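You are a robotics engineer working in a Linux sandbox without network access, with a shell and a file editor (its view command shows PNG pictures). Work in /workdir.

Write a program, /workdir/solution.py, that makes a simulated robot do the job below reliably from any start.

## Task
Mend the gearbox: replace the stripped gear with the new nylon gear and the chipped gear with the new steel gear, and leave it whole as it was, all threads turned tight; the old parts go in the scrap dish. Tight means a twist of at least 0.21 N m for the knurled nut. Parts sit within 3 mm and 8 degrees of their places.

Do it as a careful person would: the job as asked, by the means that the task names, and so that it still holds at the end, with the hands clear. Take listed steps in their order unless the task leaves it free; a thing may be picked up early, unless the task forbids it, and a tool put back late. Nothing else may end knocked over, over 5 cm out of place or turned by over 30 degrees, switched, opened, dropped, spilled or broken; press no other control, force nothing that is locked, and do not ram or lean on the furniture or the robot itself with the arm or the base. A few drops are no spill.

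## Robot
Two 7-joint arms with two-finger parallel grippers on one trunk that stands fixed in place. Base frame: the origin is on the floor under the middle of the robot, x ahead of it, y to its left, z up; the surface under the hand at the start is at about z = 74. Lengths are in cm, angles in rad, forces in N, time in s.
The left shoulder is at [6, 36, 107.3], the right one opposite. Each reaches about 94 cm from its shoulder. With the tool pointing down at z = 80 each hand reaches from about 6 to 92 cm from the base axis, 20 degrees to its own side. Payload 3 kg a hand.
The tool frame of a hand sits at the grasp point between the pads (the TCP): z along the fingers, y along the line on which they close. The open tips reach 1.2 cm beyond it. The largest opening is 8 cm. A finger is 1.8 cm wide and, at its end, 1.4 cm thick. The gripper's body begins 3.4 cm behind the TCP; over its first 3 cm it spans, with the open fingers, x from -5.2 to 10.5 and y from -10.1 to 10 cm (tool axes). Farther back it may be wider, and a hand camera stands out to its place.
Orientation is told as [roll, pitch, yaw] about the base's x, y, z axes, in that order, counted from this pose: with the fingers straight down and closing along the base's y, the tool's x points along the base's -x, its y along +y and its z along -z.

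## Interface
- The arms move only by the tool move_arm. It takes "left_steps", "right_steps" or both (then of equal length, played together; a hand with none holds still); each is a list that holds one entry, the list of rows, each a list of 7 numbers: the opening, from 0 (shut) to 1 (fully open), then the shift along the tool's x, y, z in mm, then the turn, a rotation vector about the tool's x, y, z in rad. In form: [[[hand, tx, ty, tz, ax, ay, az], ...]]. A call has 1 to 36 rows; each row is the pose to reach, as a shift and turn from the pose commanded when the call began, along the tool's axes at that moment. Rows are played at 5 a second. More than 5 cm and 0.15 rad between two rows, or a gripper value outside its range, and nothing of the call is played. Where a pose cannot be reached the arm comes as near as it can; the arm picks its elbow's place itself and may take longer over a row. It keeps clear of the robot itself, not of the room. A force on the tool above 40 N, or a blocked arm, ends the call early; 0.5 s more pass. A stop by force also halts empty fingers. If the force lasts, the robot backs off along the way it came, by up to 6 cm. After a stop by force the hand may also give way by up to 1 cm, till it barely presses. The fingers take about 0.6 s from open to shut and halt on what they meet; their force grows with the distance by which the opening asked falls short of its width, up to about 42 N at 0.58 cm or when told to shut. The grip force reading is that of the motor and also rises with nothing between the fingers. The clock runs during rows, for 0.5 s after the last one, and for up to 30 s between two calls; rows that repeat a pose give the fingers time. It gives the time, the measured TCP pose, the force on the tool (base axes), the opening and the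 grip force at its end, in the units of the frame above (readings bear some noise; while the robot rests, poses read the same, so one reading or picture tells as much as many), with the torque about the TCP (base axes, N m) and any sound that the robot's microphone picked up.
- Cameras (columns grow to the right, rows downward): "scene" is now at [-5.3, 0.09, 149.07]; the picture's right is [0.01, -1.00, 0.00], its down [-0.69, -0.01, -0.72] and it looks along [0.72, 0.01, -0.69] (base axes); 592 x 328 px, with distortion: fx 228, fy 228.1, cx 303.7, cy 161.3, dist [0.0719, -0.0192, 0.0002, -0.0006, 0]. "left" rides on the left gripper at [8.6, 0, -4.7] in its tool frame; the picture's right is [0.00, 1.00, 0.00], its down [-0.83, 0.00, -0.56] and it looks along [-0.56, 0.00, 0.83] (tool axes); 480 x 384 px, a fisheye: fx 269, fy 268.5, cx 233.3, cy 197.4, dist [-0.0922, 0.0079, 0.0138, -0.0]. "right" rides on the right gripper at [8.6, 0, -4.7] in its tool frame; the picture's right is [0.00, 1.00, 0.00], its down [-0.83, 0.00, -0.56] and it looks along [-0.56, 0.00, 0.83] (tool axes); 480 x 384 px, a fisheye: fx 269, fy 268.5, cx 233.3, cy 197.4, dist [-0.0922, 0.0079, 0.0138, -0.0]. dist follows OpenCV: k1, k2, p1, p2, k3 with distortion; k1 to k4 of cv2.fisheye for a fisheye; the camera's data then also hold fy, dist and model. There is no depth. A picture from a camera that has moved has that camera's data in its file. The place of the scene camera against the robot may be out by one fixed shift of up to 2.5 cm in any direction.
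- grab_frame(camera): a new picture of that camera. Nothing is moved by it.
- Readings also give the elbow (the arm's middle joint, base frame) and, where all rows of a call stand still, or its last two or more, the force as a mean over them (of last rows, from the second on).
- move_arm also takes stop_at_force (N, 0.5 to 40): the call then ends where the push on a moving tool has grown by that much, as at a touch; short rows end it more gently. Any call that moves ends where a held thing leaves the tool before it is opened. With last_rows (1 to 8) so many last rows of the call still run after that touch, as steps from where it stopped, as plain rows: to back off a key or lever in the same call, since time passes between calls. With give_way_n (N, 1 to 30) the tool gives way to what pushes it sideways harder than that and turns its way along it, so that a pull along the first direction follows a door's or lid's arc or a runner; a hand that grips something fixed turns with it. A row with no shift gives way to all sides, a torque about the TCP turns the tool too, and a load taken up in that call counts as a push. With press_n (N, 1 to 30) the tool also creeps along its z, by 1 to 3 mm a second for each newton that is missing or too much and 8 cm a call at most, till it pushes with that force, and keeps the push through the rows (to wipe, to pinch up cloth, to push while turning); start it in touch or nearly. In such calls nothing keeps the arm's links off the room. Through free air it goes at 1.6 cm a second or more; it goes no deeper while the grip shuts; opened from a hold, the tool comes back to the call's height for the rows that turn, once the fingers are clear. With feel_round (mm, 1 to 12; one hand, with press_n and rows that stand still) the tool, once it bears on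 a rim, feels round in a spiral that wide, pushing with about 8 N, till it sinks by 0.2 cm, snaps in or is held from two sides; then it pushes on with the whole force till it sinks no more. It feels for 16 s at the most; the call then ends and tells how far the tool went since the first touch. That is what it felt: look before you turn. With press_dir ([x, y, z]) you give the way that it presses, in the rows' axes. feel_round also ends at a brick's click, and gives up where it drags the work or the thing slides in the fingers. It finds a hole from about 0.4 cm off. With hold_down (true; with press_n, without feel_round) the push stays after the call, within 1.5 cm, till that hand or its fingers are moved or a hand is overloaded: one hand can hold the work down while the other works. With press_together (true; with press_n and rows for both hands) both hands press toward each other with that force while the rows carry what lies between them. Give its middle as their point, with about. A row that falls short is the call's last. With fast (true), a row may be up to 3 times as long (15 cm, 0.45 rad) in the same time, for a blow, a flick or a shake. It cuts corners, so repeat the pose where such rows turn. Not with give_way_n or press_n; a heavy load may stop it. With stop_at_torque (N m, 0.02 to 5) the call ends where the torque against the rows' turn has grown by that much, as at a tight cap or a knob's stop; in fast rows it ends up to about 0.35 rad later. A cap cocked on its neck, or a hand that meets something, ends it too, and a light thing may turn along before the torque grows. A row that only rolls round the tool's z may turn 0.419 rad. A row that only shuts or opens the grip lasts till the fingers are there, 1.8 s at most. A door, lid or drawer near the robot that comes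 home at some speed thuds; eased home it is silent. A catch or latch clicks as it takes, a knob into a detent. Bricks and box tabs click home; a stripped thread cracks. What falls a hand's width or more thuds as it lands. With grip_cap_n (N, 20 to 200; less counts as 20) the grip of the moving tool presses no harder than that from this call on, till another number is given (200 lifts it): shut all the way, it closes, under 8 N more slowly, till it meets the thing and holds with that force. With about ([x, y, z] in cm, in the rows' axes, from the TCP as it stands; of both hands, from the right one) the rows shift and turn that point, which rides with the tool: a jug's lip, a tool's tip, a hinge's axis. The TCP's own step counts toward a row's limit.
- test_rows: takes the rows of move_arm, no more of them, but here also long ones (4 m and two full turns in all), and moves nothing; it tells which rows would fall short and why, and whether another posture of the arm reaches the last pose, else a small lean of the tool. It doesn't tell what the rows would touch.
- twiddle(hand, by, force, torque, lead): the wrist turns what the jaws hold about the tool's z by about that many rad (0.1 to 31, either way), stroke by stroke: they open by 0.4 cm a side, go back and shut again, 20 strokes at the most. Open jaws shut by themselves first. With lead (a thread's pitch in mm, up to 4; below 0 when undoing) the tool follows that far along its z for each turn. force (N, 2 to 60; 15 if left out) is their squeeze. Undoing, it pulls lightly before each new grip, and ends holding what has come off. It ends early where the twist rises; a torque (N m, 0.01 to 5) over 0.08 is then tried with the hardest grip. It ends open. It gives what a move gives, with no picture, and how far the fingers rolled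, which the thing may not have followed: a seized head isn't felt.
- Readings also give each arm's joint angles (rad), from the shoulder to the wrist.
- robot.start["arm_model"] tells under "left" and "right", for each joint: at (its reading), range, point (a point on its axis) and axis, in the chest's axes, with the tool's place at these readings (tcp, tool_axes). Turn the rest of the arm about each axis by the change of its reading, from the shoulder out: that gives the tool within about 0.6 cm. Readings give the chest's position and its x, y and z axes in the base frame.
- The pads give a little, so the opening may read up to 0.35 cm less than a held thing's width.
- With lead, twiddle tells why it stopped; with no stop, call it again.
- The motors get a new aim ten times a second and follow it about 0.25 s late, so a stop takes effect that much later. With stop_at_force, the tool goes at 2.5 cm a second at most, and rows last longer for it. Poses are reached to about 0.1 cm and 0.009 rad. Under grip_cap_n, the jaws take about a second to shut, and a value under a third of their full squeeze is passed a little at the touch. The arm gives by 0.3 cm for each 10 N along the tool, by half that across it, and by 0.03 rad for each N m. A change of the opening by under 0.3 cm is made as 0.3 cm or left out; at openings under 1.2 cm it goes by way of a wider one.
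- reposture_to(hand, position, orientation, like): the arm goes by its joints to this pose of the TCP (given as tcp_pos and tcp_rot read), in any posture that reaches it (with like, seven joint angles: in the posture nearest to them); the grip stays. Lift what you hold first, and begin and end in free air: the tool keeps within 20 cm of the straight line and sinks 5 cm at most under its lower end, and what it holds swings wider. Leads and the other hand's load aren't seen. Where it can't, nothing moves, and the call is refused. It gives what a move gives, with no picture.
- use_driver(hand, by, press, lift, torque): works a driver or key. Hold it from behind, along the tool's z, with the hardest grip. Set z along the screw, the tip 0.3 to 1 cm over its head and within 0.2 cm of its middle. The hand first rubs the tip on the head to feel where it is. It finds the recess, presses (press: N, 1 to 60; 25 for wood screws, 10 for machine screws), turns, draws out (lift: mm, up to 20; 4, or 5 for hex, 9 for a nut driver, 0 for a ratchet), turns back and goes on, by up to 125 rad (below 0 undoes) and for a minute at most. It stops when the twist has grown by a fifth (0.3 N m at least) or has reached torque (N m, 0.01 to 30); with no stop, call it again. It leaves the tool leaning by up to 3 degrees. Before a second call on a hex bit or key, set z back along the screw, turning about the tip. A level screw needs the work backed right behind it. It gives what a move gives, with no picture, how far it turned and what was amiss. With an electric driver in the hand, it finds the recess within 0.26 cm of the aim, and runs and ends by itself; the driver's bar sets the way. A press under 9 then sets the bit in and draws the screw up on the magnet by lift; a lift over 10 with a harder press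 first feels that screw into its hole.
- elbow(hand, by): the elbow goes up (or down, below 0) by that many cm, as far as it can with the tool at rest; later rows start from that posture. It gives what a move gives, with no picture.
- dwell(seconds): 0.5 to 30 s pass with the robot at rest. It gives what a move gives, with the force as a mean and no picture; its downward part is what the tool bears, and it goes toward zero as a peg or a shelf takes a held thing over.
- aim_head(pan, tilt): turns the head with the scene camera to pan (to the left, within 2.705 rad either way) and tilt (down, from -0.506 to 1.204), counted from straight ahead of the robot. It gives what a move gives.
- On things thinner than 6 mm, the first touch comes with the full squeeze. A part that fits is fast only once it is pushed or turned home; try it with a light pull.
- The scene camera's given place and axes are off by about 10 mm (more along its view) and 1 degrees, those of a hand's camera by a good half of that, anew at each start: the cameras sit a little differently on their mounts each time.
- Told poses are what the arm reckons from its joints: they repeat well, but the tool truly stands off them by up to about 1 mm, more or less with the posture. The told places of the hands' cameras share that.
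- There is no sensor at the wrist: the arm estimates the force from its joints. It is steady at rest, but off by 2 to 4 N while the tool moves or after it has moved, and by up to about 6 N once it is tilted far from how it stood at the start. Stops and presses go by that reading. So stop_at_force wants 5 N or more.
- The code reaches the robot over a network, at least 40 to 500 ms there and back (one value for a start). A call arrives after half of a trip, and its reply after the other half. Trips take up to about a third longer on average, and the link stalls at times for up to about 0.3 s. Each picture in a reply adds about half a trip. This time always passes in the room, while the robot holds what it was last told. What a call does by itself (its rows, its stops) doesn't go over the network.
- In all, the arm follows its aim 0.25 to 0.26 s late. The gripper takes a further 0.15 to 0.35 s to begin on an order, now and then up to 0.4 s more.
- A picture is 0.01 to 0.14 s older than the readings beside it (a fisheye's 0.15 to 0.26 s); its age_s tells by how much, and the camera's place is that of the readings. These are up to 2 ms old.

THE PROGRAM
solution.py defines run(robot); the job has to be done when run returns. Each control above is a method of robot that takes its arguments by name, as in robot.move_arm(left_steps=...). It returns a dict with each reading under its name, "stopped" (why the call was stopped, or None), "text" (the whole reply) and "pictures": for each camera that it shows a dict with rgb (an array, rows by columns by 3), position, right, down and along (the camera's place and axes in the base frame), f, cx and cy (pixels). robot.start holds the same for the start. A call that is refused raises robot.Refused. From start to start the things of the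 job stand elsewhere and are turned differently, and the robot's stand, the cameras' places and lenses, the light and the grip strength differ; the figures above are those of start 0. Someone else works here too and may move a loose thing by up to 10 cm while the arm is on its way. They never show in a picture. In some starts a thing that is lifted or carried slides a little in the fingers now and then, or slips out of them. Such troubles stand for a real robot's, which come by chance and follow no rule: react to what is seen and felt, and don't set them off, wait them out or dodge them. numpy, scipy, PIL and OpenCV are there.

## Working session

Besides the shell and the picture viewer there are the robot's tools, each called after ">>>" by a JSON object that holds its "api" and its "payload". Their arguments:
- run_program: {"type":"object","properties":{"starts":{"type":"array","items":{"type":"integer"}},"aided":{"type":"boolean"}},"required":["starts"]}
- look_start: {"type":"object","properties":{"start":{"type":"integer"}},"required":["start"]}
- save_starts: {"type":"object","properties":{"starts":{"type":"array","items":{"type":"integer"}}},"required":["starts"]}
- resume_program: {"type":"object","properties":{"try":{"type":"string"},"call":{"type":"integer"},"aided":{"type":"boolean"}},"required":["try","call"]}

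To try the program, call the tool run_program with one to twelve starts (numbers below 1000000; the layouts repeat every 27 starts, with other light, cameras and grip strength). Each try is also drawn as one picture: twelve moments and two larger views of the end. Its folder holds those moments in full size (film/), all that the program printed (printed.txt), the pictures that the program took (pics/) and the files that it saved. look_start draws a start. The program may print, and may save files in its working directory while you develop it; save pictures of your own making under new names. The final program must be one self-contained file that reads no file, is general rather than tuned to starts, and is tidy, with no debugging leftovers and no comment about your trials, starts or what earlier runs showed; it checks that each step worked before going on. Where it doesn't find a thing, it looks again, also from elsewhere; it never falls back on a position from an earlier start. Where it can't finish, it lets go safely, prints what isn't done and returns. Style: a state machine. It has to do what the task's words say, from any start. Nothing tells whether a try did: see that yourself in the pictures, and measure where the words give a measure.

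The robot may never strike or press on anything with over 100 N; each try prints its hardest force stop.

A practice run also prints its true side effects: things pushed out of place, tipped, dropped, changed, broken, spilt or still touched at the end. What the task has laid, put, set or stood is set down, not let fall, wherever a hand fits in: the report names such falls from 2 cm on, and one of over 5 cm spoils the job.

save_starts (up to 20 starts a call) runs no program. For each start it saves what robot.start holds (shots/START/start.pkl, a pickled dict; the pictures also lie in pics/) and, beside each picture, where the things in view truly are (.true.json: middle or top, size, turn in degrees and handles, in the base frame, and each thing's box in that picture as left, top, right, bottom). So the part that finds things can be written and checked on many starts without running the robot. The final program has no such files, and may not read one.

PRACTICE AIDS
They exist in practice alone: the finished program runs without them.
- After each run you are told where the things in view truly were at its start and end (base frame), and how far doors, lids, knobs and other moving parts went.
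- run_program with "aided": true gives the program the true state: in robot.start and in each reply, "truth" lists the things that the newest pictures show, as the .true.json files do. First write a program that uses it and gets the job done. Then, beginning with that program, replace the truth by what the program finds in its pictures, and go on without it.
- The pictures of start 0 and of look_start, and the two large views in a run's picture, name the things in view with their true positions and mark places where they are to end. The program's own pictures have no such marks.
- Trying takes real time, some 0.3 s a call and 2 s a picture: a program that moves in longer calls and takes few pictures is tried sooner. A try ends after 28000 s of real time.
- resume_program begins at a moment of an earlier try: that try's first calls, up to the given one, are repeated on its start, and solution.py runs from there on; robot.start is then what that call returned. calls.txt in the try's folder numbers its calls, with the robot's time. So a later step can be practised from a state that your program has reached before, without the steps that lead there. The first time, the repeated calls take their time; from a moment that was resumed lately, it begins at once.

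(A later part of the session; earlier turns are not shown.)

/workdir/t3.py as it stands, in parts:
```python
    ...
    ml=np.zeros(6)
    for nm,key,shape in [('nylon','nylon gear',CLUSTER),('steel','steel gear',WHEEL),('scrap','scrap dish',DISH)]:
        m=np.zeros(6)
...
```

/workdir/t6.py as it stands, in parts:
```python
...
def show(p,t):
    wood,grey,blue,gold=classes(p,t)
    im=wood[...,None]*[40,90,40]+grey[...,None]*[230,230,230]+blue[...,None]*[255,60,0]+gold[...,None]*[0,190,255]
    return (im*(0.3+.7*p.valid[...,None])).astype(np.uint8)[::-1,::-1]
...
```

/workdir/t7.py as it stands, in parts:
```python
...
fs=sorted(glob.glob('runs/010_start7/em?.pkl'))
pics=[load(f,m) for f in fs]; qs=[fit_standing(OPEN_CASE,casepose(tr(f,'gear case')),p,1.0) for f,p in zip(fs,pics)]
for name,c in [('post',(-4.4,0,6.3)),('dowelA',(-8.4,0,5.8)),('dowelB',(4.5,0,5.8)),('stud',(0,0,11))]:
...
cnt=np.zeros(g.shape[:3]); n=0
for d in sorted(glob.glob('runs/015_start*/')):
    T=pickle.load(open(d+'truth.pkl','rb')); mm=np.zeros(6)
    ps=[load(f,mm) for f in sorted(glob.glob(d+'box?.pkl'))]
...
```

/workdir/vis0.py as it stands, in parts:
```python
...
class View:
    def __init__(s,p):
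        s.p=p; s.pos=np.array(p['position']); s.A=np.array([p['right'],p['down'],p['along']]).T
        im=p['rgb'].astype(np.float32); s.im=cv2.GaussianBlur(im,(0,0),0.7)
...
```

```bash
cd /workdir && cat > src/p1_shapes.py <<'EOF'
"""Mend the gearbox: take it apart, swap both gears, close it and tighten the nut.

Lengths are in cm. A pose is [x, y, z, roll, pitch, yaw]. A part's origin lies at its
foot, on its bore; the case's lies under its stud, with x pointing away from the motor.
A hand's pose is that of its TCP, with z pointing up the gripper and the camera at -x.
"""
import math
from collections import namedtuple
from enum import Enum, auto
from functools import lru_cache

import cv2
import numpy as np
from scipy.spatial.transform import Rotation

TABLE = 74.0
FINGERS_DOWN = np.diag([-1.0, 1.0, -1.0])


# ---------------------------------------------------------------- poses

def turn_of(pose):
    return Rotation.from_euler("xyz", pose[3:]).as_matrix()


def to_base(pose, points):
    return np.asarray(points) @ turn_of(pose).T + pose[:3]


def to_local(pose, points):
    return (np.asarray(points) - pose[:3]) @ turn_of(pose)


def compose(outer, inner):
    turn = Rotation.from_matrix(turn_of(outer) @ turn_of(inner))
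    return np.r_[to_base(outer, inner[:3]), turn.as_euler("xyz")]


def invert(pose):
    return np.r_[to_local(pose, np.zeros(3)), Rotation.from_matrix(turn_of(pose).T).as_euler("xyz")]


def upright(x, y, z, yaw=0.0):
    return np.array([x, y, z, 0.0, 0.0, yaw])


def raised(pose, by):
    return pose + upright(0.0, 0.0, by)


def at_height(points, z):
    return np.concatenate([points[..., :2], np.full(points.shape[:-1] + (1,), z)], axis=-1)


def apart(one, other):
    """The distance between points or poses, seen from above."""
    return np.linalg.norm(one[..., :2] - other[..., :2], axis=-1)


def wrap(angle):
    return (angle + math.pi) % (2 * math.pi) - math.pi


def square_grid(centre, half, step):
    """Points round a centre; the first index runs along x, the second along y."""
    axis = np.arange(-int(half / step), int(half / step) + 1) * step
    return np.stack(np.meshgrid(axis, axis, indexing="ij"), -1) + np.asarray(centre)[:2]


# ---------------------------------------------------------------- shapes

# An upright prism over a rounded rectangle, in its part's own axes; blur is the
# uncertainty of its outline in a picture, in pixels (large for teeth).
Block = namedtuple("Block", "x y half_x half_y radius foot top blur", defaults=(0.6,))
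# Blocks give outlines and take up room, rims only give outlines, bulk only takes up room.
Shape = namedtuple("Shape", "blocks rims bulk", defaults=((), ()))


def disc(radius, foot, top, blur=0.6, x=0.0, y=0.0):
    return Block(x, y, radius, radius, radius, foot, top, blur)


def bore(radius, top):
    return disc(radius, top, top, 0.3)


def housing(foot, top):
    return Block(-1.9, 0.3, 7.6, 4.8, 1.2, foot, top)


MOTOR = Block(-15.2, 2.9, 5.7, 3.2, 0.5, 0.0, 6.8)
STUD = disc(0.4, 0.0, 11.1)
POST = disc(0.4, 0.0, 6.5, x=-4.46)
DOWELS = (disc(0.3, 0.0, 6.1, x=-8.25, y=0.3), disc(0.3, 0.0, 6.1, x=4.5, y=0.3))

NUT = Shape((disc(1.47, 0.6, 1.9),), (bore(0.4, 1.9),), (disc(0.9, 0.0, 0.6),))
CLUSTER = Shape((disc(2.28, 0.0, 1.4, 1.5), disc(1.08, 1.4, 3.8, 1.5)), (bore(0.4, 3.8),))
WHEEL = Shape((disc(3.22, 0.0, 0.8, 1.2), disc(1.08, 0.8, 2.8)), (bore(0.4, 2.8),))
COVER = Shape((housing(0.0, 3.4), disc(1.78, 3.4, 5.2)), (bore(0.45, 5.2),))
OPEN_CASE = Shape((housing(0.5, 4.6),), (Block(-1.9, 0.3, 7.2, 4.4, 0.8, 4.6, 4.6),), (MOTOR, STUD, POST) + DOWELS)
COVERED_CASE = Shape((housing(0.5, 8.0), disc(1.78, 8.0, 9.8)), (), (MOTOR, STUD))
WHOLE_CASE = Shape(COVERED_CASE.blocks + (disc(1.47, 10.4, 11.7),), (bore(0.4, 11.7),), (MOTOR,))
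DISH = Shape((Block(0.0, 0.0, 6.0, 8.0, 1.7, 0.0, 2.2),))
DISH_FLOOR = 0.4


def is_round(shape):
    return shape.blocks[0].half_x == shape.blocks[0].radius


def height_of(shape):
    return max(block.top for block in shape.blocks + shape.bulk)


@lru_cache(maxsize=None)
def outline(block, step=0.3):
    """Points round a block and their outward normals."""
    inner = np.array([block.half_x, block.half_y]) - block.radius
    count = max(5, int(math.pi / 2 * block.radius / step))
    points, normals = [], []
    for quarter, signs in enumerate([(1, 1), (-1, 1), (-1, -1), (1, -1)]):
        angles = (quarter + (np.arange(count) + 0.5) / count) * math.pi / 2
        normal = np.c_[np.cos(angles), np.sin(angles)]
        points.append(signs * inner + block.radius * normal)
        normals.append(normal)
        length = 2 * inner[quarter % 2]
        steps = int(length / step)
        if steps:
            angle = (quarter + 1) * math.pi / 2
            normal = np.array([math.cos(angle), math.sin(angle)])
            run = (np.arange(steps) + 0.5)[:, None] / steps * length * [-normal[1], normal[0]]
            points.append(signs * inner + block.radius * normal + run)
            normals.append(np.tile(normal, (steps, 1)))
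    return np.vstack(points) + [block.x, block.y], np.vstack(normals)


def plan_distance(block, points):
    """Signed distance from a block's outline, seen from above."""
    over = np.abs(points[..., :2] - [block.x, block.y]) - [block.half_x, block.half_y] + block.radius
    return np.linalg.norm(np.maximum(over, 0), axis=-1) + np.minimum(over.max(-1), 0) - block.radius


def hull_of(block):
    """Points whose convex hull is the block."""
    ring = outline(block)[0]
    return np.vstack([at_height(ring, block.foot), at_height(ring, block.top)])


@lru_cache(maxsize=None)
def roof_of(shape):
    """Points that cover a shape as it is seen from above."""
    points = []
    for block in shape.blocks + shape.bulk:
        grid = square_grid(block, max(block.half_x, block.half_y), 1.0)
        points += [hull_of(block), at_height(grid[plan_distance(block, grid) < 0], block.top)]
    return np.vstack(points)
EOF
cat > src/p2_vision.py <<'EOF'
from p1_shapes import *  #DEV

# ---------------------------------------------------------------- pictures

def sample(image, pixels):
    """An image's values at points between its pixels; 0 outside it."""
    flat = pixels.reshape(-1, 2).astype(np.float32)
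    padded = np.vstack([flat, np.zeros((-len(flat) % 512, 2), np.float32)]).reshape(-1, 512, 2)
    values = cv2.remap(image, padded, None, cv2.INTER_LINEAR)
    return values.reshape(padded.size // 2, -1)[:len(flat)].reshape(pixels.shape[:-1] + image.shape[2:])


def ramp(values, start, end):
    return np.clip((values - start) / (end - start), 0, 1).astype(np.float32)


class Camera:
    """What has been learnt about a hand's camera."""

    def __init__(self):
        self.mount = np.zeros(6)  # its shift and turn off its told place
        self.table_tint = None


class Picture:
    """A hand camera's picture, with what it shows sorted by colour."""

    def __init__(self, data, camera, tool, gap):
        self.lens = data
        self.camera = camera
        self.tool = tool
        self.told_axes = np.array([data["right"], data["down"], data["along"]]).T
        rgb = data["rgb"].astype(np.float32)
        red, green, blue = cv2.split(rgb)
        self.channels = np.dstack([cv2.GaussianBlur((red + green + blue) / 3, (0, 0), 0.6),
                                   cv2.GaussianBlur(red - blue, (0, 0), 0.9),
                                   cv2.GaussianBlur(green - (red + blue) / 2, (0, 0), 0.9)])
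        self.valid = np.zeros(red.shape, np.float32)
        cv2.circle(self.valid, (int(data["cx"]), int(data["cy"])), int(0.97 * data["f"]), 1, -1)
        self.valid[:3] = self.valid[-3:] = self.valid[:, :3] = self.valid[:, -3:] = 0
        self._hide_fingers(gap)
        self.colours = self._sort_colours(rgb)

    def eye(self, mount=None):
        """The camera's place and axes."""
        mount = self.camera.mount if mount is None else mount
        return (self.lens["position"] + self.told_axes @ mount[:3],
                self.told_axes @ Rotation.from_rotvec(mount[3:]).as_matrix())

    def project(self, points, mount=None):
        place, axes = self.eye(mount)
        ray = (points - place) @ axes
        side = np.maximum(np.hypot(ray[..., 0], ray[..., 1]), 1e-9)
        angle = np.minimum(np.arctan2(side, ray[..., 2]), 1.5)
        scale = angle * np.polyval([*self.lens["dist"][::-1], 1.0], angle ** 2) / side
        return (ray[..., :2] * scale[..., None] * [self.lens["f"], self.lens["fy"]]
                + [self.lens["cx"], self.lens["cy"]])

    def silhouette(self, hulls, border=0):
        """1 where the picture shows any of the convex hulls, or lies within a border of pixels."""
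        mask = np.zeros(self.valid.shape, np.float32)
        for points in hulls:
            cv2.fillConvexPoly(mask, cv2.convexHull(self.project(points).astype(np.int32)), 1)
        return cv2.dilate(mask, np.ones((2 * border + 1,) * 2, np.uint8))

    def hide(self, shape, pose, border):
        """Leave out the part of the picture that a thing takes up."""
        hulls = [to_base(pose, hull_of(block)) for block in shape.blocks + shape.bulk]
        self.valid = self.valid * (1 - self.silhouette(hulls, border))

    def _hide_fingers(self, gap):
        margin = 0.12 if self.camera.mount.any() else 0.6
        pad = [(0.0, -1.2), (1.5, -1.2), (0.0, 1.4), (1.8, 1.4)]
        shank = [(0.6, 1.2), (2.0, 0.0), (3.0, 3.6), (5.5, 3.0)]
        hulls = [to_base(self.tool, [[x, side * (gap / 2 + y + dy), z + dz] for y, z in piece
                                     for x in (-1.0 - margin, 1.0 + margin)
                                     for dy in (-margin, margin) for dz in (-margin, margin)])
                 for side in (-1, 1) for piece in (pad, shank)]
        self.valid *= 1 - self.silhouette(hulls)

    def _sort_colours(self, rgb):
        """Colours are judged against the table's, the commonest one in the camera's first picture."""
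        red, green, blue = cv2.split(np.log(cv2.GaussianBlur(rgb, (0, 0), 1.0) + 6))
        tints = np.dstack([red - blue, (red + green + blue) / 3])
        if self.camera.table_tint is None:
            seen = tints[self.valid > 0]
            levels = np.arange(-0.5, 1.5, 0.02)
            near = max((np.abs(seen[:, 0] - level) < 0.08 for level in levels), key=np.sum)
            self.camera.table_tint = np.median(seen[near], axis=0)
        warmth, light = np.moveaxis(tints - self.camera.table_tint, -1, 0)
        blue, gold = ramp(warmth, -0.6, -0.75), ramp(warmth, 0.1, 0.2)
        cool = np.maximum(ramp(warmth, -0.13, -0.23), ramp(light, -1.0, -1.3))
        return {"wood": (1 - cool) * (1 - gold), "grey": cool * (1 - blue) * (1 - gold), "blue": blue, "gold": gold}

    def slopes(self, blur):
        """The picture's structure tensor (xx, xy, yy), summed over its channels."""
        smooth = cv2.GaussianBlur(self.channels, (0, 0), blur)
        dx, dy = (cv2.Sobel(smooth, cv2.CV_32F, *order, scale=0.125) for order in ((1, 0), (0, 1)))
        return np.dstack([(dx * dx).sum(2), (dx * dy).sum(2), (dy * dy).sum(2)]) * self.valid[..., None]


# ---------------------------------------------------------------- fitting shapes to edges

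Edges = namedtuple("Edges", "points pixels normals blur")
MOUNT_SPREAD = np.array([0.6, 0.6, 0.6, 0.012, 0.012, 0.012])
FEWEST_EDGES = 25


def visible_edges(shape, pose, picture):
    """The points of a shape's outlines that the picture can show."""
    points, tangents, blur = [], [], []
    for block in shape.blocks + shape.rims:
        ring, normal = outline(block)
        for z in {block.foot, block.top}:
            points.append(at_height(ring, z))
            tangents.append(at_height(normal[:, ::-1] * [-1, 1], 0.0))
            blur.append(np.full(len(ring), block.blur * (1 if z == block.top else 2)))
    points, tangents, blur = np.vstack(points), np.vstack(tangents), np.concatenate(blur)
    sight = to_local(pose, picture.eye()[0]) - points
    sight /= np.linalg.norm(sight, axis=1, keepdims=True)
    rays = points[:, None] + sight[:, None] * np.geomspace(0.2, 14, 28)[:, None]
    seen = np.ones(len(points), bool)
    for block in shape.blocks + shape.bulk:
        inside = (rays[..., 2] > block.foot) & (rays[..., 2] < block.top) & (plan_distance(block, rays) < 0)
        seen &= ~inside.any(1)
    pixels = picture.project(to_base(pose, points))
    along = picture.project(to_base(pose, points + 0.02 * tangents)) - pixels
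    normals = along[:, ::-1] * [1, -1] / np.maximum(np.linalg.norm(along, axis=1, keepdims=True), 1e-9)
    seen &= sample(picture.valid, pixels) > 0.99
    return Edges(points[seen], pixels[seen], normals[seen], blur[seen])


def edge_support(tensor, pixels, normals):
    """0 to 1: how clearly the picture has an edge across each normal."""
    xx, xy, yy = np.moveaxis(sample(tensor, pixels), -1, 0)
    nx, ny = normals.T
    across = xx * nx * nx + 2 * xy * nx * ny + yy * ny * ny
    return np.maximum(2 * across - xx - yy, 0) / (xx + yy + 4.0)


def support(shape, pose, picture):
    """0 to 1: how well the picture's edges bear a pose out, in the direction where they do so least."""
    edges = visible_edges(shape, pose, picture)
    if len(edges.points) < FEWEST_EDGES:
        return 0.0
    values = edge_support(picture.slopes(0.8), edges.pixels, edges.normals)
    angles = np.arange(6) * math.pi / 6
    weights = (edges.normals @ [np.cos(angles), np.sin(angles)]) ** 2 / edges.blur[:, None]
    return float((values @ weights / (weights.sum(0) + 1.0)).min())


def best_shift(shape, pose, picture, reach, turns=(0.0,), ways=((1, 0, 0), (0, 1, 0))):
    """The pose, shifted along two ways and turned, whose outlines lie best on edges."""
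    shifts = square_grid((0, 0), reach, 0.12).reshape(-1, 2)
    ways = np.array(ways, float)
    tensor = picture.slopes(1.3)
    best, best_score = pose, -1.0
    for turn in turns:
        turned = pose + upright(0, 0, 0, turn)
        edges = visible_edges(shape, turned, picture)
        if len(edges.points) < FEWEST_EDGES:
            continue
        points = to_base(turned, edges.points)
        rates = np.stack([picture.project(points + 0.5 * way) - picture.project(points - 0.5 * way) for way in ways])
        pixels = edges.pixels + np.tensordot(shifts, rates, 1)
        scores = np.average(edge_support(tensor, pixels, edges.normals), axis=1, weights=1 / edges.blur)
        if scores.max() > best_score:
            best, best_score = turned + upright(*shifts[scores.argmax()] @ ways), scores.max()
    return best


def snap(edges, picture, reach):
    """The nearest strong edge across each outline point: (points, pixels, normals, weights)."""
    offsets = np.arange(-reach - 1, reach + 1.01, 0.5)
    tangents = edges.normals[:, ::-1] * [-1, 1] * np.maximum(1.0, 1.5 * edges.blur)[:, None]
    line = edges.pixels[:, None] + offsets[:, None] * edges.normals[:, None]
    profile = sum(sample(picture.channels, line + k * tangents[:, None]) for k in (-1, 0, 1)) / 3
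    slope = np.linalg.norm(profile[:, 2:] - profile[:, :-2], axis=2)
    offsets = offsets[1:-1]
    peaks = (slope[:, 1:-1] >= slope[:, :-2]) & (slope[:, 1:-1] > slope[:, 2:])
    merit = peaks * slope[:, 1:-1] * np.exp(-0.5 * (offsets[1:-1] / (0.6 * reach)) ** 2)
    index, rows = merit.argmax(1) + 1, np.arange(len(slope))
    before, peak, after = (slope[rows, index + k] for k in (-1, 0, 1))
    offset = offsets[index] + 0.25 * (before - after) / np.minimum(before - 2 * peak + after, -1e-6)
    found = merit.max(1) > 0
    weights = peak ** 2 / (peak ** 2 + 25.0) / edges.blur
    pixels = edges.pixels + offset[:, None] * edges.normals
    return edges.points[found], pixels[found], edges.normals[found], weights[found]


def match_edges(shape, poses, pictures, reach):
    """Each picture that shows enough of the shape, with the edges found in it."""
    edges = [visible_edges(shape, pose, picture) for pose, picture in zip(poses, pictures)]
    return [(picture, *snap(seen, picture, reach)) for picture, seen in zip(pictures, edges)
            if len(seen.points) >= FEWEST_EDGES]


def adjust(matches, pose, prior, spread, free_mount):
    """Robust least squares over a pose and, if asked, the camera's mount.

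    spread tells how far the pose may lie off the prior, along and about the prior's own axes.
    """
    def misfit(values):
        moved = compose(prior, values[:6])
        return np.concatenate([((picture.project(to_base(moved, points), values[6:]) - pixels) * normals).sum(1)
                               for picture, points, pixels, normals, _ in matches])

    if not matches:
        return pose
    camera = matches[0][0].camera
    values = np.r_[compose(invert(prior), pose), camera.mount]
    spread = np.r_[spread, MOUNT_SPREAD * free_mount]
    free = np.flatnonzero(spread)
    stiffness = 1 / spread[free] ** 2
    weights = np.concatenate([match[-1] for match in matches])
    for tolerance in (3.0, 3.0, 1.2, 1.2, 1.2):
        error = misfit(values)
        rates = np.stack([(misfit(values + 1e-4 * np.eye(12)[k]) - error) / 1e-4 for k in free], 1)
        trust = 0.25 * weights ** 2 / (1 + (error * weights / tolerance) ** 2)
        values[free] -= np.linalg.solve(rates.T @ (rates * trust[:, None]) + np.diag(stiffness),
                                        rates.T @ (trust * error) + stiffness * values[free])
    camera.mount = values[6:]
    return compose(prior, values[:6])


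def refine(shape, pose, pictures, spread, prior=None, free_mount=False, reaches=(4, 3, 2)):
    """Pull a pose onto the nearest edges."""
    prior = pose if prior is None else prior
    for reach in reaches:
        pose = adjust(match_edges(shape, [pose] * len(pictures), pictures, reach), pose, prior, spread, free_mount)
    return pose


def spread_on_floor(shape, height=0.0):
    return np.array([5.0, 5.0, height, 0.0, 0.0, 0.0 if is_round(shape) else 0.5])


def fit_standing(shape, pose, picture, reach=1.0, height=0.0):
    """The pose of an upright thing from one picture, given a guess within reach."""
    turns = (0.0,) if is_round(shape) else np.arange(-4, 5) * 0.025
    return refine(shape, best_shift(shape, pose, picture, reach, turns), [picture], spread_on_floor(shape, height))


def calibrate(shape, pose, pictures):
    """Solve for a camera's mount and a thing's pose from several pictures of it."""
    singles = [fit_standing(shape, pose, picture, 2.0, height=1.0) for picture in pictures]
    spread = spread_on_floor(shape, 0.05)
    fitted = adjust(match_edges(shape, singles, pictures, 2), pose, pose, spread, True)
    return refine(shape, fitted, pictures, spread, pose, True, (4, 3, 2, 2))


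# ---------------------------------------------------------------- finding things by colour

def patches(shape, colour, picture, centre, reach, floor=TABLE, count=3):
    """The best (score, pose) at which a patch of a colour has the shape's footprint."""
    solids = [shape.blocks[0]] + [MOTOR] * (MOTOR in shape.bulk)
    cell = 0.25 if is_round(shape) else 0.5
    extent = max(np.abs(outline(block)[0]).max() for block in solids) + 3.0
    grid, stamp = square_grid(centre, reach + extent, cell), square_grid((0, 0), extent, cell)
    ground = picture.colours["wood"] + (colour != "blue") * picture.colours["blue"]
    layers = np.dstack([picture.valid, picture.colours[colour] * picture.valid, ground * picture.valid])
    foot, middle, top = (sample(layers, picture.project(at_height(grid, floor + z)))
                         for z in np.linspace(solids[0].foot, solids[0].top, 3))
    around = np.maximum(foot, top)

    def share(values, seen, mask):
        """The mean of the values under a mask; what isn't seen counts a little against it."""
        kernel = mask.astype(np.float32) / mask.sum()
        hits, known = (cv2.filter2D(image, -1, kernel, borderType=cv2.BORDER_CONSTANT) for image in (values, seen))
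        return hits / (0.7 * known + 0.3)

    yaws = [0.0] if is_round(shape) else np.arange(-math.pi, math.pi, math.pi / 24)
    scores = []
    for yaw in yaws:
        local = to_local(upright(0, 0, 0, yaw), at_height(stamp, 0.0))
        distance = np.min([plan_distance(block, local) for block in solids], axis=0)
        scores.append(share(middle[..., 1], middle[..., 0], distance < 0) ** 2
                      * share(around[..., 2], around[..., 0], (distance > 0.3) & (distance < 1.4)))
    scores = np.array(scores) * (apart(grid, np.asarray(centre)) < reach)
    best = []
    for _ in range(count):
        turn, *index = np.unravel_index(scores.argmax(), scores.shape)
        best.append((float(scores.max()), upright(*grid[tuple(index)], floor, yaws[turn])))
        scores[:, apart(grid, best[-1][1]) < 2.5] = 0
    return best
EOF
cat > dev.py <<'EOF'
import sys; sys.path.insert(0,'/workdir/src')
from p2_vision import *
import pickle,glob,os,time
np.set_printoptions(precision=3,suppress=True,linewidth=190)
def load(f,cam):
    p=pickle.load(open(f,'rb'))
    tool=p['tool'] if 'tool' in p else np.r_[p['tcp'],Rotation.from_matrix(p['R']@FINGERS_DOWN).as_euler('xyz')]
    if cam is None:
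        cam=Camera(); cam.mount=p['mount']; cam.table_tint=p['tint']
    return Picture(p,cam,tool,p['gap'])
def draw(v,shape,q,sc=2,pad=25,crop=True):
    im=v.lens['rgb'][:,:,::-1]*(0.6+0.4*v.valid[...,None]); im=cv2.resize(im.astype(np.uint8),None,fx=sc,fy=sc,interpolation=cv2.INTER_CUBIC)
    e=visible_edges(shape,q,v); U=(e.pixels+.5)*sc-.5
    for x in U: cv2.circle(im,(int(round(x[0])),int(round(x[1]))),1,(0,255,0),-1)
    if crop and len(U):
        a=np.maximum(U.min(0)-pad,0).astype(int); b=(U.max(0)+pad).astype(int); im=im[a[1]:b[1],a[0]:b[0]]
    return np.ascontiguousarray(im[::-1,::-1])
def tile(ims,n,out='/tmp/c.png'):
    H=max(i.shape[0] for i in ims);W=max(i.shape[1] for i in ims)
    ims=[cv2.copyMakeBorder(np.ascontiguousarray(i),0,H-i.shape[0],0,W-i.shape[1],0) for i in ims]
    while len(ims)%n: ims.append(ims[0]*0)
    cv2.imwrite(out,np.vstack([np.hstack(ims[i:i+n]) for i in range(0,len(ims),n)]))
def casepose(t):
    y=np.radians(t['yaw']); c=np.array(t['centre'][:2]); R=np.array([[np.cos(y),-np.sin(y)],[np.sin(y),np.cos(y)]])
    return upright(*(c-R@[-7.653,0.79]),74,y)
def tr(f,name):
    p=pickle.load(open(f,'rb'))
    return {t['name']:t for t in p['truth']}.get(name)
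EOF
cat > t8.py <<'EOF'
from dev import *
for d in sorted(glob.glob('runs/015_start*/')):
    T=pickle.load(open(d+'truth.pkl','rb')); print(d)
    pics=[load(d+f'sv_{h}.pkl',Camera()) for h in('left','right')]
    for key,shape,col in [('gear case',WHOLE_CASE,'grey'),('scrap dish',DISH,'blue'),('steel gear',WHEEL,'grey'),('nylon gear',CLUSTER,'grey')]:
        t=T[key]; q0=casepose(t) if key=='gear case' else upright(*t['centre'][:2],74,np.radians(t['yaw']))
        t0=time.time(); out=[]
        for p in pics:
            for s,q in patches(shape,col,p,(62,0),55):
                if s<.15: continue
                f=fit_standing(shape,q,p,1.2,1.0)
                out.append((s,support(shape,f,p),apart(q,q0),apart(f,q0),wrap(f[5]-q0[5])))
        out.sort(key=lambda o:-o[0]*o[1])
        print('  ',key[:5],'%.1fs'%(time.time()-t0),*['[%.2f %.2f d%.1f %.1f y%.2f]'%o for o in out[:4]])
EOF
python3 t8.py
```

```text
runs/015_start0/
   gear  2.5s [0.62 0.71 d0.9 0.2 y-0.00] [0.62 0.40 d2.2 2.4 y-0.29] [0.62 0.24 d14.3 11.6 y2.91] [0.65 0.20 d49.3 49.3 y2.84]
   scrap 2.4s [0.95 0.96 d0.0 1.0 y-0.01] [0.76 0.86 d1.8 1.8 y0.00] [0.57 0.86 d3.8 1.8 y0.00] [0.57 0.82 d2.1 0.9 y0.01]
   steel 0.5s [0.97 0.70 d1.1 0.4 y1.66] [0.70 0.68 d27.9 28.0 y1.66] [0.95 0.37 d0.8 0.8 y1.66] [0.60 0.54 d26.5 25.7 y1.66]
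   nylon 0.5s [0.93 0.81 d1.1 0.5 y1.40] [0.90 0.57 d0.7 0.4 y1.40] [0.59 0.53 d26.9 27.4 y1.40] [0.82 0.28 d26.8 24.8 y1.40]
runs/015_start13/
   gear  2.6s [0.55 0.42 d18.8 17.9 y-1.96] [0.55 0.36 d36.1 38.4 y1.07] [0.55 0.19 d24.9 24.0 y-1.55] [0.52 0.16 d38.5 39.5 y1.30]
   scrap 2.4s [0.93 0.91 d0.7 0.8 y0.01] [0.95 0.75 d1.1 1.9 y0.01] [0.56 0.87 d2.1 0.2 y0.01] [0.58 0.84 d1.6 1.5 y0.01]
   steel 0.5s [0.99 0.66 d1.0 0.5 y1.76] [0.59 0.70 d23.7 22.6 y1.76] [0.78 0.47 d0.3 0.9 y1.76] [0.78 0.37 d24.2 23.7 y1.76]
   nylon 0.5s [0.97 0.80 d0.7 0.6 y1.94] [0.59 0.48 d24.7 23.6 y1.94] [0.75 0.38 d0.5 0.8 y1.94] [0.62 0.30 d25.3 23.9 y1.94]
runs/015_start15/
   gear  2.4s [0.69 0.80 d1.7 0.1 y0.02] [0.79 0.69 d1.7 0.8 y0.01] [0.62 0.28 d12.9 11.3 y3.01] [0.73 0.21 d8.4 7.1 y3.12]
   scrap 2.3s [0.85 0.87 d0.3 0.3 y0.01] [0.86 0.79 d1.0 1.1 y0.01] [0.50 0.88 d1.5 1.3 y0.01] [0.52 0.78 d2.2 0.8 y0.01]
   steel 0.5s [0.87 0.82 d0.5 0.7 y1.54] [0.55 0.63 d11.3 10.7 y1.54] [0.67 0.34 d11.3 10.5 y1.54] [0.56 0.35 d1.0 1.2 y1.54]
   nylon 0.5s [0.99 0.83 d0.2 0.2 y2.23] [0.57 0.63 d11.0 10.5 y2.23] [0.83 0.40 d1.4 1.3 y2.23] [0.64 0.21 d28.4 24.8 y2.23]
runs/015_start20/
   gear  2.5s [0.66 0.83 d1.2 0.8 y-0.01] [0.70 0.74 d1.1 0.7 y0.01] [0.69 0.74 d2.6 0.7 y0.01] [0.59 0.47 d3.6 1.9 y-0.17]
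   scrap 2.3s [0.97 0.88 d1.1 1.3 y-0.01] [0.96 0.88 d0.5 0.3 y0.00] [0.56 0.88 d3.2 1.3 y-0.01] [0.54 0.90 d3.0 0.9 y0.00]
   steel 0.5s [1.00 0.73 d1.3 1.4 y1.82] [0.56 0.61 d0.8 1.1 y1.82] [0.50 0.69 d26.5 25.9 y1.82] [0.65 0.43 d25.5 24.9 y1.82]
   nylon 0.5s [0.98 0.83 d0.7 0.7 y1.52] [0.84 0.43 d1.0 0.8 y1.52] [0.64 0.56 d24.2 23.4 y1.52] [0.72 0.41 d24.5 23.5 y1.52]
runs/015_start24/
   gear  2.4s [0.79 0.82 d0.9 0.7 y0.00] [0.84 0.70 d0.8 1.0 y0.01] [0.81 0.70 d2.7 1.0 y0.01] [0.70 0.70 d3.0 1.0 y0.01]
   scrap 2.1s [0.92 0.86 d0.0 0.6 y-0.02] [0.52 0.84 d2.5 0.3 y-0.02] [0.56 0.30 d2.5 1.8 y-0.02] [0.18 0.55 d0.7 0.9 y-0.10]
   steel 0.5s [0.97 0.77 d0.8 0.5 y1.57] [0.98 0.55 d1.3 1.4 y1.57] [0.65 0.60 d13.7 12.6 y1.57] [0.57 0.28 d28.8 28.9 y1.57]
   nylon 0.5s [0.99 0.89 d0.7 0.7 y1.22] [0.92 0.76 d0.9 1.0 y1.22] [0.53 0.61 d13.2 14.3 y1.22] [0.56 0.34 d11.9 11.2 y1.22]
runs/015_start26/
   gear  2.4s [0.79 0.83 d0.7 0.3 y-0.02] [0.78 0.70 d0.7 0.3 y-0.01] [0.77 0.70 d3.2 0.3 y-0.01] [0.71 0.46 d2.7 1.1 y-0.19]
   scrap 2.3s [0.97 0.92 d0.2 0.2 y-0.02] [0.97 0.84 d0.2 0.2 y-0.01] [0.56 0.89 d2.7 2.0 y-0.02] [0.59 0.70 d2.4 0.9 y-0.02]
   steel 0.5s [0.97 0.76 d0.5 0.3 y1.34] [0.57 0.67 d9.1 8.9 y1.34] [0.66 0.46 d0.6 0.4 y1.34] [0.70 0.37 d8.3 7.3 y1.34]
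   nylon 0.5s [0.98 0.85 d0.3 0.2 y1.27] [0.55 0.60 d8.0 8.7 y1.27] [0.77 0.40 d0.3 0.3 y1.27] [0.59 0.29 d11.0 8.6 y1.27]
runs/015_start4/
   gear  2.3s [0.63 0.79 d1.5 0.7 y0.01] [0.62 0.68 d0.6 0.8 y0.01] [0.61 0.43 d3.6 3.0 y-0.24] [0.55 0.34 d15.1 13.6 y3.01]
   scrap 2.1s [0.96 0.80 d0.7 0.4 y0.01] [0.55 0.86 d3.0 1.3 y0.00] [0.41 0.70 d0.0 0.5 y-0.99] [0.56 0.40 d2.1 1.6 y0.00]
   steel 0.4s [0.99 0.71 d0.5 0.8 y1.73] [0.70 0.68 d28.3 27.3 y1.73] [0.56 0.73 d28.1 27.8 y1.73] [0.88 0.46 d1.0 1.1 y1.73]
   nylon 0.4s [0.98 0.87 d0.6 0.6 y1.41] [0.88 0.79 d0.8 0.7 y1.41] [0.59 0.28 d26.6 26.0 y1.41] [0.58 0.27 d27.4 26.3 y1.41]
runs/015_start5/
   gear  2.1s [0.50 0.61 d0.7 0.4 y0.03] [0.50 0.29 d3.1 3.9 y-0.19] [0.60 0.21 d46.9 42.8 y-0.56] [0.52 0.22 d23.5 24.6 y-2.56]
   scrap 2.0s [0.93 0.93 d1.1 0.6 y0.00] [0.82 0.89 d1.1 1.0 y0.00] [0.52 0.89 d1.6 1.1 y0.00] [0.54 0.78 d1.6 0.5 y0.00]
   steel 0.4s [1.00 0.74 d0.6 0.7 y1.38] [0.98 0.40 d0.6 1.4 y1.38] [0.63 0.40 d25.6 24.7 y1.38] [0.60 0.38 d14.1 15.1 y1.38]
   nylon 0.4s [0.94 0.74 d0.5 0.6 y1.87] [0.62 0.59 d15.1 14.4 y1.87] [0.80 0.26 d13.2 12.5 y1.87] [0.60 0.30 d0.2 0.4 y1.87]
runs/015_start6/
   gear  1.9s [0.65 0.76 d1.3 0.1 y0.01] [0.55 0.47 d4.0 1.6 y-0.16] [0.70 0.32 d2.5 3.2 y-0.39] [0.69 0.27 d11.9 10.9 y2.84]
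   scrap 1.9s [0.59 0.84 d0.6 0.7 y0.01] [0.55 0.85 d1.4 1.3 y-0.01] [0.48 0.66 d1.9 1.8 y-1.60] [0.45 0.56 d2.6 3.6 y-1.55]
   steel 0.4s [1.00 0.83 d0.9 0.8 y1.20] [0.50 0.64 d14.1 13.6 y1.20] [0.73 0.40 d10.8 9.6 y1.20] [0.74 0.40 d2.8 2.0 y1.20]
   nylon 0.4s [0.99 0.84 d0.7 0.5 y1.36] [0.62 0.64 d13.1 12.1 y1.36] [0.80 0.36 d2.3 1.6 y1.36] [0.54 0.32 d12.0 11.8 y1.36]
runs/015_start8/
   gear  2.0s [0.62 0.84 d0.5 0.1 y-0.00] [0.71 0.66 d1.2 0.4 y0.02] [0.61 0.66 d3.5 0.4 y0.02] [0.61 0.40 d2.8 1.3 y-0.15]
   scrap 1.9s [0.96 0.93 d0.0 0.2 y-0.00] [0.58 0.76 d2.5 0.9 y0.00] [0.56 0.50 d2.5 1.7 y-0.00] [0.39 0.46 d5.4 6.3 y1.25]
   steel 0.4s [0.98 0.67 d0.4 0.7 y1.78] [0.64 0.34 d10.2 9.9 y1.78] [0.51 0.26 d30.8 30.1 y1.78] [0.48 0.26 d35.4 35.0 y1.78]
   nylon 0.4s [0.58 0.57 d9.8 8.8 y1.15] [0.60 0.39 d7.6 7.9 y1.15] [0.73 0.31 d0.5 0.3 y1.15] [0.60 0.29 d10.0 9.8 y1.15]
```

```bash
cd /workdir && cat runs/006_start7/printed.txt | cut -c1-420 | head -30; cat runs/014_start7/printed.txt | cut -c1-520 | head -40; python3 - <<'EOF'
import pickle
print({(tuple(pickle.load(open(f'/workdir/shots/{s}/start.pkl','rb'))['chest position'])) for s in range(40)})
for s in range(0,40,3):
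    d=pickle.load(open(f'/workdir/shots/{s}/start.pkl','rb')); print(d['left_tcp_pos'],d['right_tcp_pos'],d['left_tcp_rot'],d['right_tcp_rot'])
EOF
```

```text
right t 208.1 want None at [51.23, -6.93, 86.18] [-0.01, -0.005, -1.66] F [-0.5, 1.6, 1.1] T [-0.18, -0.12, 0.12] gap 4.56 0.0 stop None 
clock: 208.1|fingers rolled: -15.184|strokes: 6
{'name': 'knurled nut', 'centre': [51.2, -6.9, 85.5], 'size': [3.0, 3.0, 1.9], 'yaw': -50.0, 'tilt': 0, 'foot_top_z': [84.5, 86.4]} {'name': 'gear case', 'centre': [56.1, -1.0, 79.6], 'size': [26.7, 10.6, 11.1], 'yaw': -124.0, 'tilt': 0, 'foot_top_z': [74.0, 85.1]}
right t 225.9 want None at [51.21, -6.97, 86.63] [-0.007, -0.003, -1.836] F [-0.8, 3.3, -0.1] T [-0.37, -0.04, -0.1] gap 2.87 28.3 stop it has come off its thread and is still held 
clock: 225.9|fingers rolled: -2.967|strokes: 2|stopped: it has come off its thread and is still held
{'name': 'knurled nut', 'centre': [51.2, -7.0, 86.0], 'size': [3.0, 3.0, 1.9], 'yaw': 120.0, 'tilt': 1, 'foot_top_z': [85.0, 87.0]} {'name': 'gear case', 'centre': [56.1, -1.0, 79.6], 'size': [26.7, 10.6, 11.1], 'yaw': -124.0, 'tilt': 0, 'foot_top_z': [74.0, 85.1]}
r 634.3 want [51.13 -6.99 83.3 ] at [51.14, -7.0, 83.31] [0.0, -0.002, -0.598] F [-1.5, 1.3, -0.7] T [-0.1, -0.17, 0.1] gap 5.59 0.0  
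r 636.1 want [51.13 -6.99 92.3 ] at [51.1, -6.99, 92.33] [0.0, -0.002, -0.601] F [-1.7, 1.6, -1.4] T [-0.03, -0.16, 0.0] gap 5.59 0.0  
r 638.2 want [ 45.1 -25.   88. ] at [45.06, -25.09, 87.98] [0.003, -0.002, 0.002] F [-0.7, 2.8, -0.3] T [-0.16, 0.07, 0.12] gap 5.59 0.1  
r 640.6 want [ 45.35 -25.    75.6 ] at [45.34, -25.08, 75.58] [0.002, 0.0, 0.0] F [-0.8, 1.6, 0.8] T [-0.08, -0.03, 0.15] gap 5.59 0.1  
r 642.4 want [ 45.35 -25.    75.6 ] at [45.3, -25.08, 75.56] [0.002, 0.0, 0.0] F [-0.8, 1.8, 0.7] T [-0.06, -0.03, 0.15] gap 2.87 37.4  
r 644.0 want [ 45.35 -25.    89.6 ] at [45.26, -24.94, 89.59] [0.002, 0.001, 0.0] F [0.2, 1.7, -0.8] T [-0.03, 0.02, 0.1] gap 2.87 36.8  
   T knurled nut ([45.0, -24.9, 89.0], -135.0, 0, [88.0, 90.0], [3.0, 3.0, 1.9])
r 646.4 want [51.2 -6.9 89. ] at [51.19, -6.97, 88.98] [0.002, 0.0, 0.996] F [-1.7, 2.2, -1.2] T [-0.15, -0.15, 0.04] gap 2.87 36.8  
r 647.4 want [51.2 -6.9 87.3] at [51.18, -6.94, 87.34] [0.002, 0.0, 0.993] F [1.5, 2.9, 0.1] T [-0.16, 0.23, 0.19] gap 2.87 36.9  
   T knurled nut ([51.0, -7.1, 86.7], -78.0, 0, [85.8, 87.7], [3.0, 3.0, 1.9])
r 654.9 want [51.2 -6.9 87.3] at [51.21, -6.79, 86.12] [-0.001, -0.009, 0.99] F [0.0, 2.3, 0.8] T [-0.13, -0.02, 0.16] gap 2.87 36.9 stopped in row 3 (right hand): it sank and bears again, or is held from two sides; the commanded pose is now the measured one the right tool went since the first touch: [0.0, 0.0, 0.0]
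clock: 654.9
left_tcp_pos: [44.98, 34.99, 104.89]
left_tcp_rot: [-0.004, -0.003, 0.0]
left_ft_force: [1.4, 1.2, -0.4]
left_mean force: [1.11, -0.78, 0.91]
left_ft_torque: [-0.24, 0.3, 0.0]
left_finger_gap: 4.0
left_finger_force: 0.0
left_joint angles: [0.042, -0.461, -0.016, 2.601, -0.003, 1.0, 0.03]
left_elbow: [-0.69, 36.4, 139.3]
right_tcp_pos: [51.21, -6.79, 86.12]
right_tcp_rot: [-0.001, -0.009, 0.99]
right_ft_force: [0.0, 2.3, 0.8]
right_mean force: [0.16, 3.44, 6.27]
right_ft_torque: [-0.13, -0.02, 0.16]
right_finger_gap: 2.87
right_finger_force: 36.9
right_joint angles: [-0.054, 0.38, 0.607, 2.26, -0.384, 0.59, -0.15]
right_elbow: [24.22, -32.3, 134.08]
right joints allow a turn about the tool's z of: [2.443, -3.84]
the right tool went since the first touch: [0.0, 0.0, 0.0]
chest position: [-0.01, 0.02, 107.3]
chest axes: [[1.0, -0.0001, 0.0], [0.0001, 1.0, -0.0001], [0.0, 0.0001, 1.0]]
head pan, tilt: [-0.056, 0.848]
stopped in row 3 (right hand): it sank and bears again, or is held from two sides; the commanded pose is now the measured one
   T knurled nut ([51.1, -6.9, 85.5], -78.0, 0, [84.5, 86.4], [3.0, 3.0, 1.9])
r 718.8 want None at [51.09, -6.96, 85.81] [0.003, -0.014, -1.12] F [-0.1, 2.1, -0.6] T [-0.15, 0.05, 0.15] gap 4.48 0.1  fingers rolled: 17.802|strokes: 7
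None 63.35977101325989
   T knurled nut ([51.1, -6.9, 85.1], -19.0, 0, [84.2, 86.1], [3.0, 3.0, 1.9])
{(-0.01, -0.0, 107.31), (-0.01, 0.01, 107.33), (0.0, -0.0, 107.29), (-0.02, -0.01, 107.31), (-0.0, 0.01, 107.3), (-0.01, -0.01, 107.27), (0.01, -0.0, 107.3), (0.02, 0.01, 107.29), (0.01, -0.02, 107.31), (-0.0, 0.02, 107.3), (0.01, -0.01, 107.32), (-0.0, 0.01, 107.28), (-0.01, -0.0, 107.29), (-0.01, 0.01, 107.31), (-0.0, 0.03, 107.3), (-0.01, 0.01, 107.3), (0.02, 0.02, 107.29), (0.0, -0.0, 107.31), (0.0, -0.0, 107.3), (-0.01, -0.01, 107.31), (0.01, 0.0, 107.29), (-0.01, -0.01, 107.3), (0.01, -0.01, 107.31), (0.01, -0.01, 107.3), (-0.0, -0.02, 107.31), (-0.01, 0.01, 107.29)}
[48.27, 27.27, 104.42] [61.75, -11.5, 101.73] [0.0, 0.0, -0.002] [0.0, 0.0, -0.001]
[53.03, 29.51, 108.66] [49.56, -18.06, 108.93] [0.002, 0.0, -0.002] [0.0, 0.0, 0.0]
[50.75, 46.95, 103.12] [48.25, -5.44, 103.55] [0.0, 0.0, 0.0] [0.0, 0.0, 0.0]
[40.52, 36.16, 108.98] [56.63, -10.43, 108.59] [0.0, 0.0, 0.0] [0.0, 0.0, -0.002]
[51.9, 26.36, 111.52] [61.5, -30.7, 105.2] [0.0, -0.002, 0.0] [0.0, 0.0, -0.002]
[43.08, 31.57, 106.2] [51.31, -0.67, 107.76] [0.0, 0.0, 0.0] [-0.002, 0.004, 0.002]
[58.24, 16.7, 103.69] [44.25, -27.85, 104.5] [0.0, 0.0, 0.0] [0.0, 0.0, -0.002]
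[60.66, 10.18, 110.96] [56.31, -36.3, 108.14] [0.0, 0.0, -0.002] [0.0, 0.002, 0.0]
[58.21, 17.79, 105.28] [43.49, -28.44, 105.89] [0.0, 0.0, 0.0] [0.002, 0.0, -0.004]
[53.45, 41.81, 108.87] [47.91, -7.62, 102.78] [0.002, -0.002, 0.0] [0.0, 0.0, 0.0]
[55.7, 31.11, 109.58] [66.74, -16.51, 111.88] [0.0, 0.001, -0.002] [0.0, 0.002, 0.0]
[43.15, 51.38, 109.91] [40.96, 3.24, 108.79] [0.0, 0.002, -0.001] [0.001, -0.002, 0.0]
[48.64, 34.0, 104.34] [48.28, -4.51, 101.02] [0.0, 0.0, 0.0] [0.0, 0.0, 0.0]
[64.05, 24.54, 102.87] [47.14, -24.12, 101.52] [0.0, -0.002, -0.002] [-0.002, 0.0, 0.002]
```

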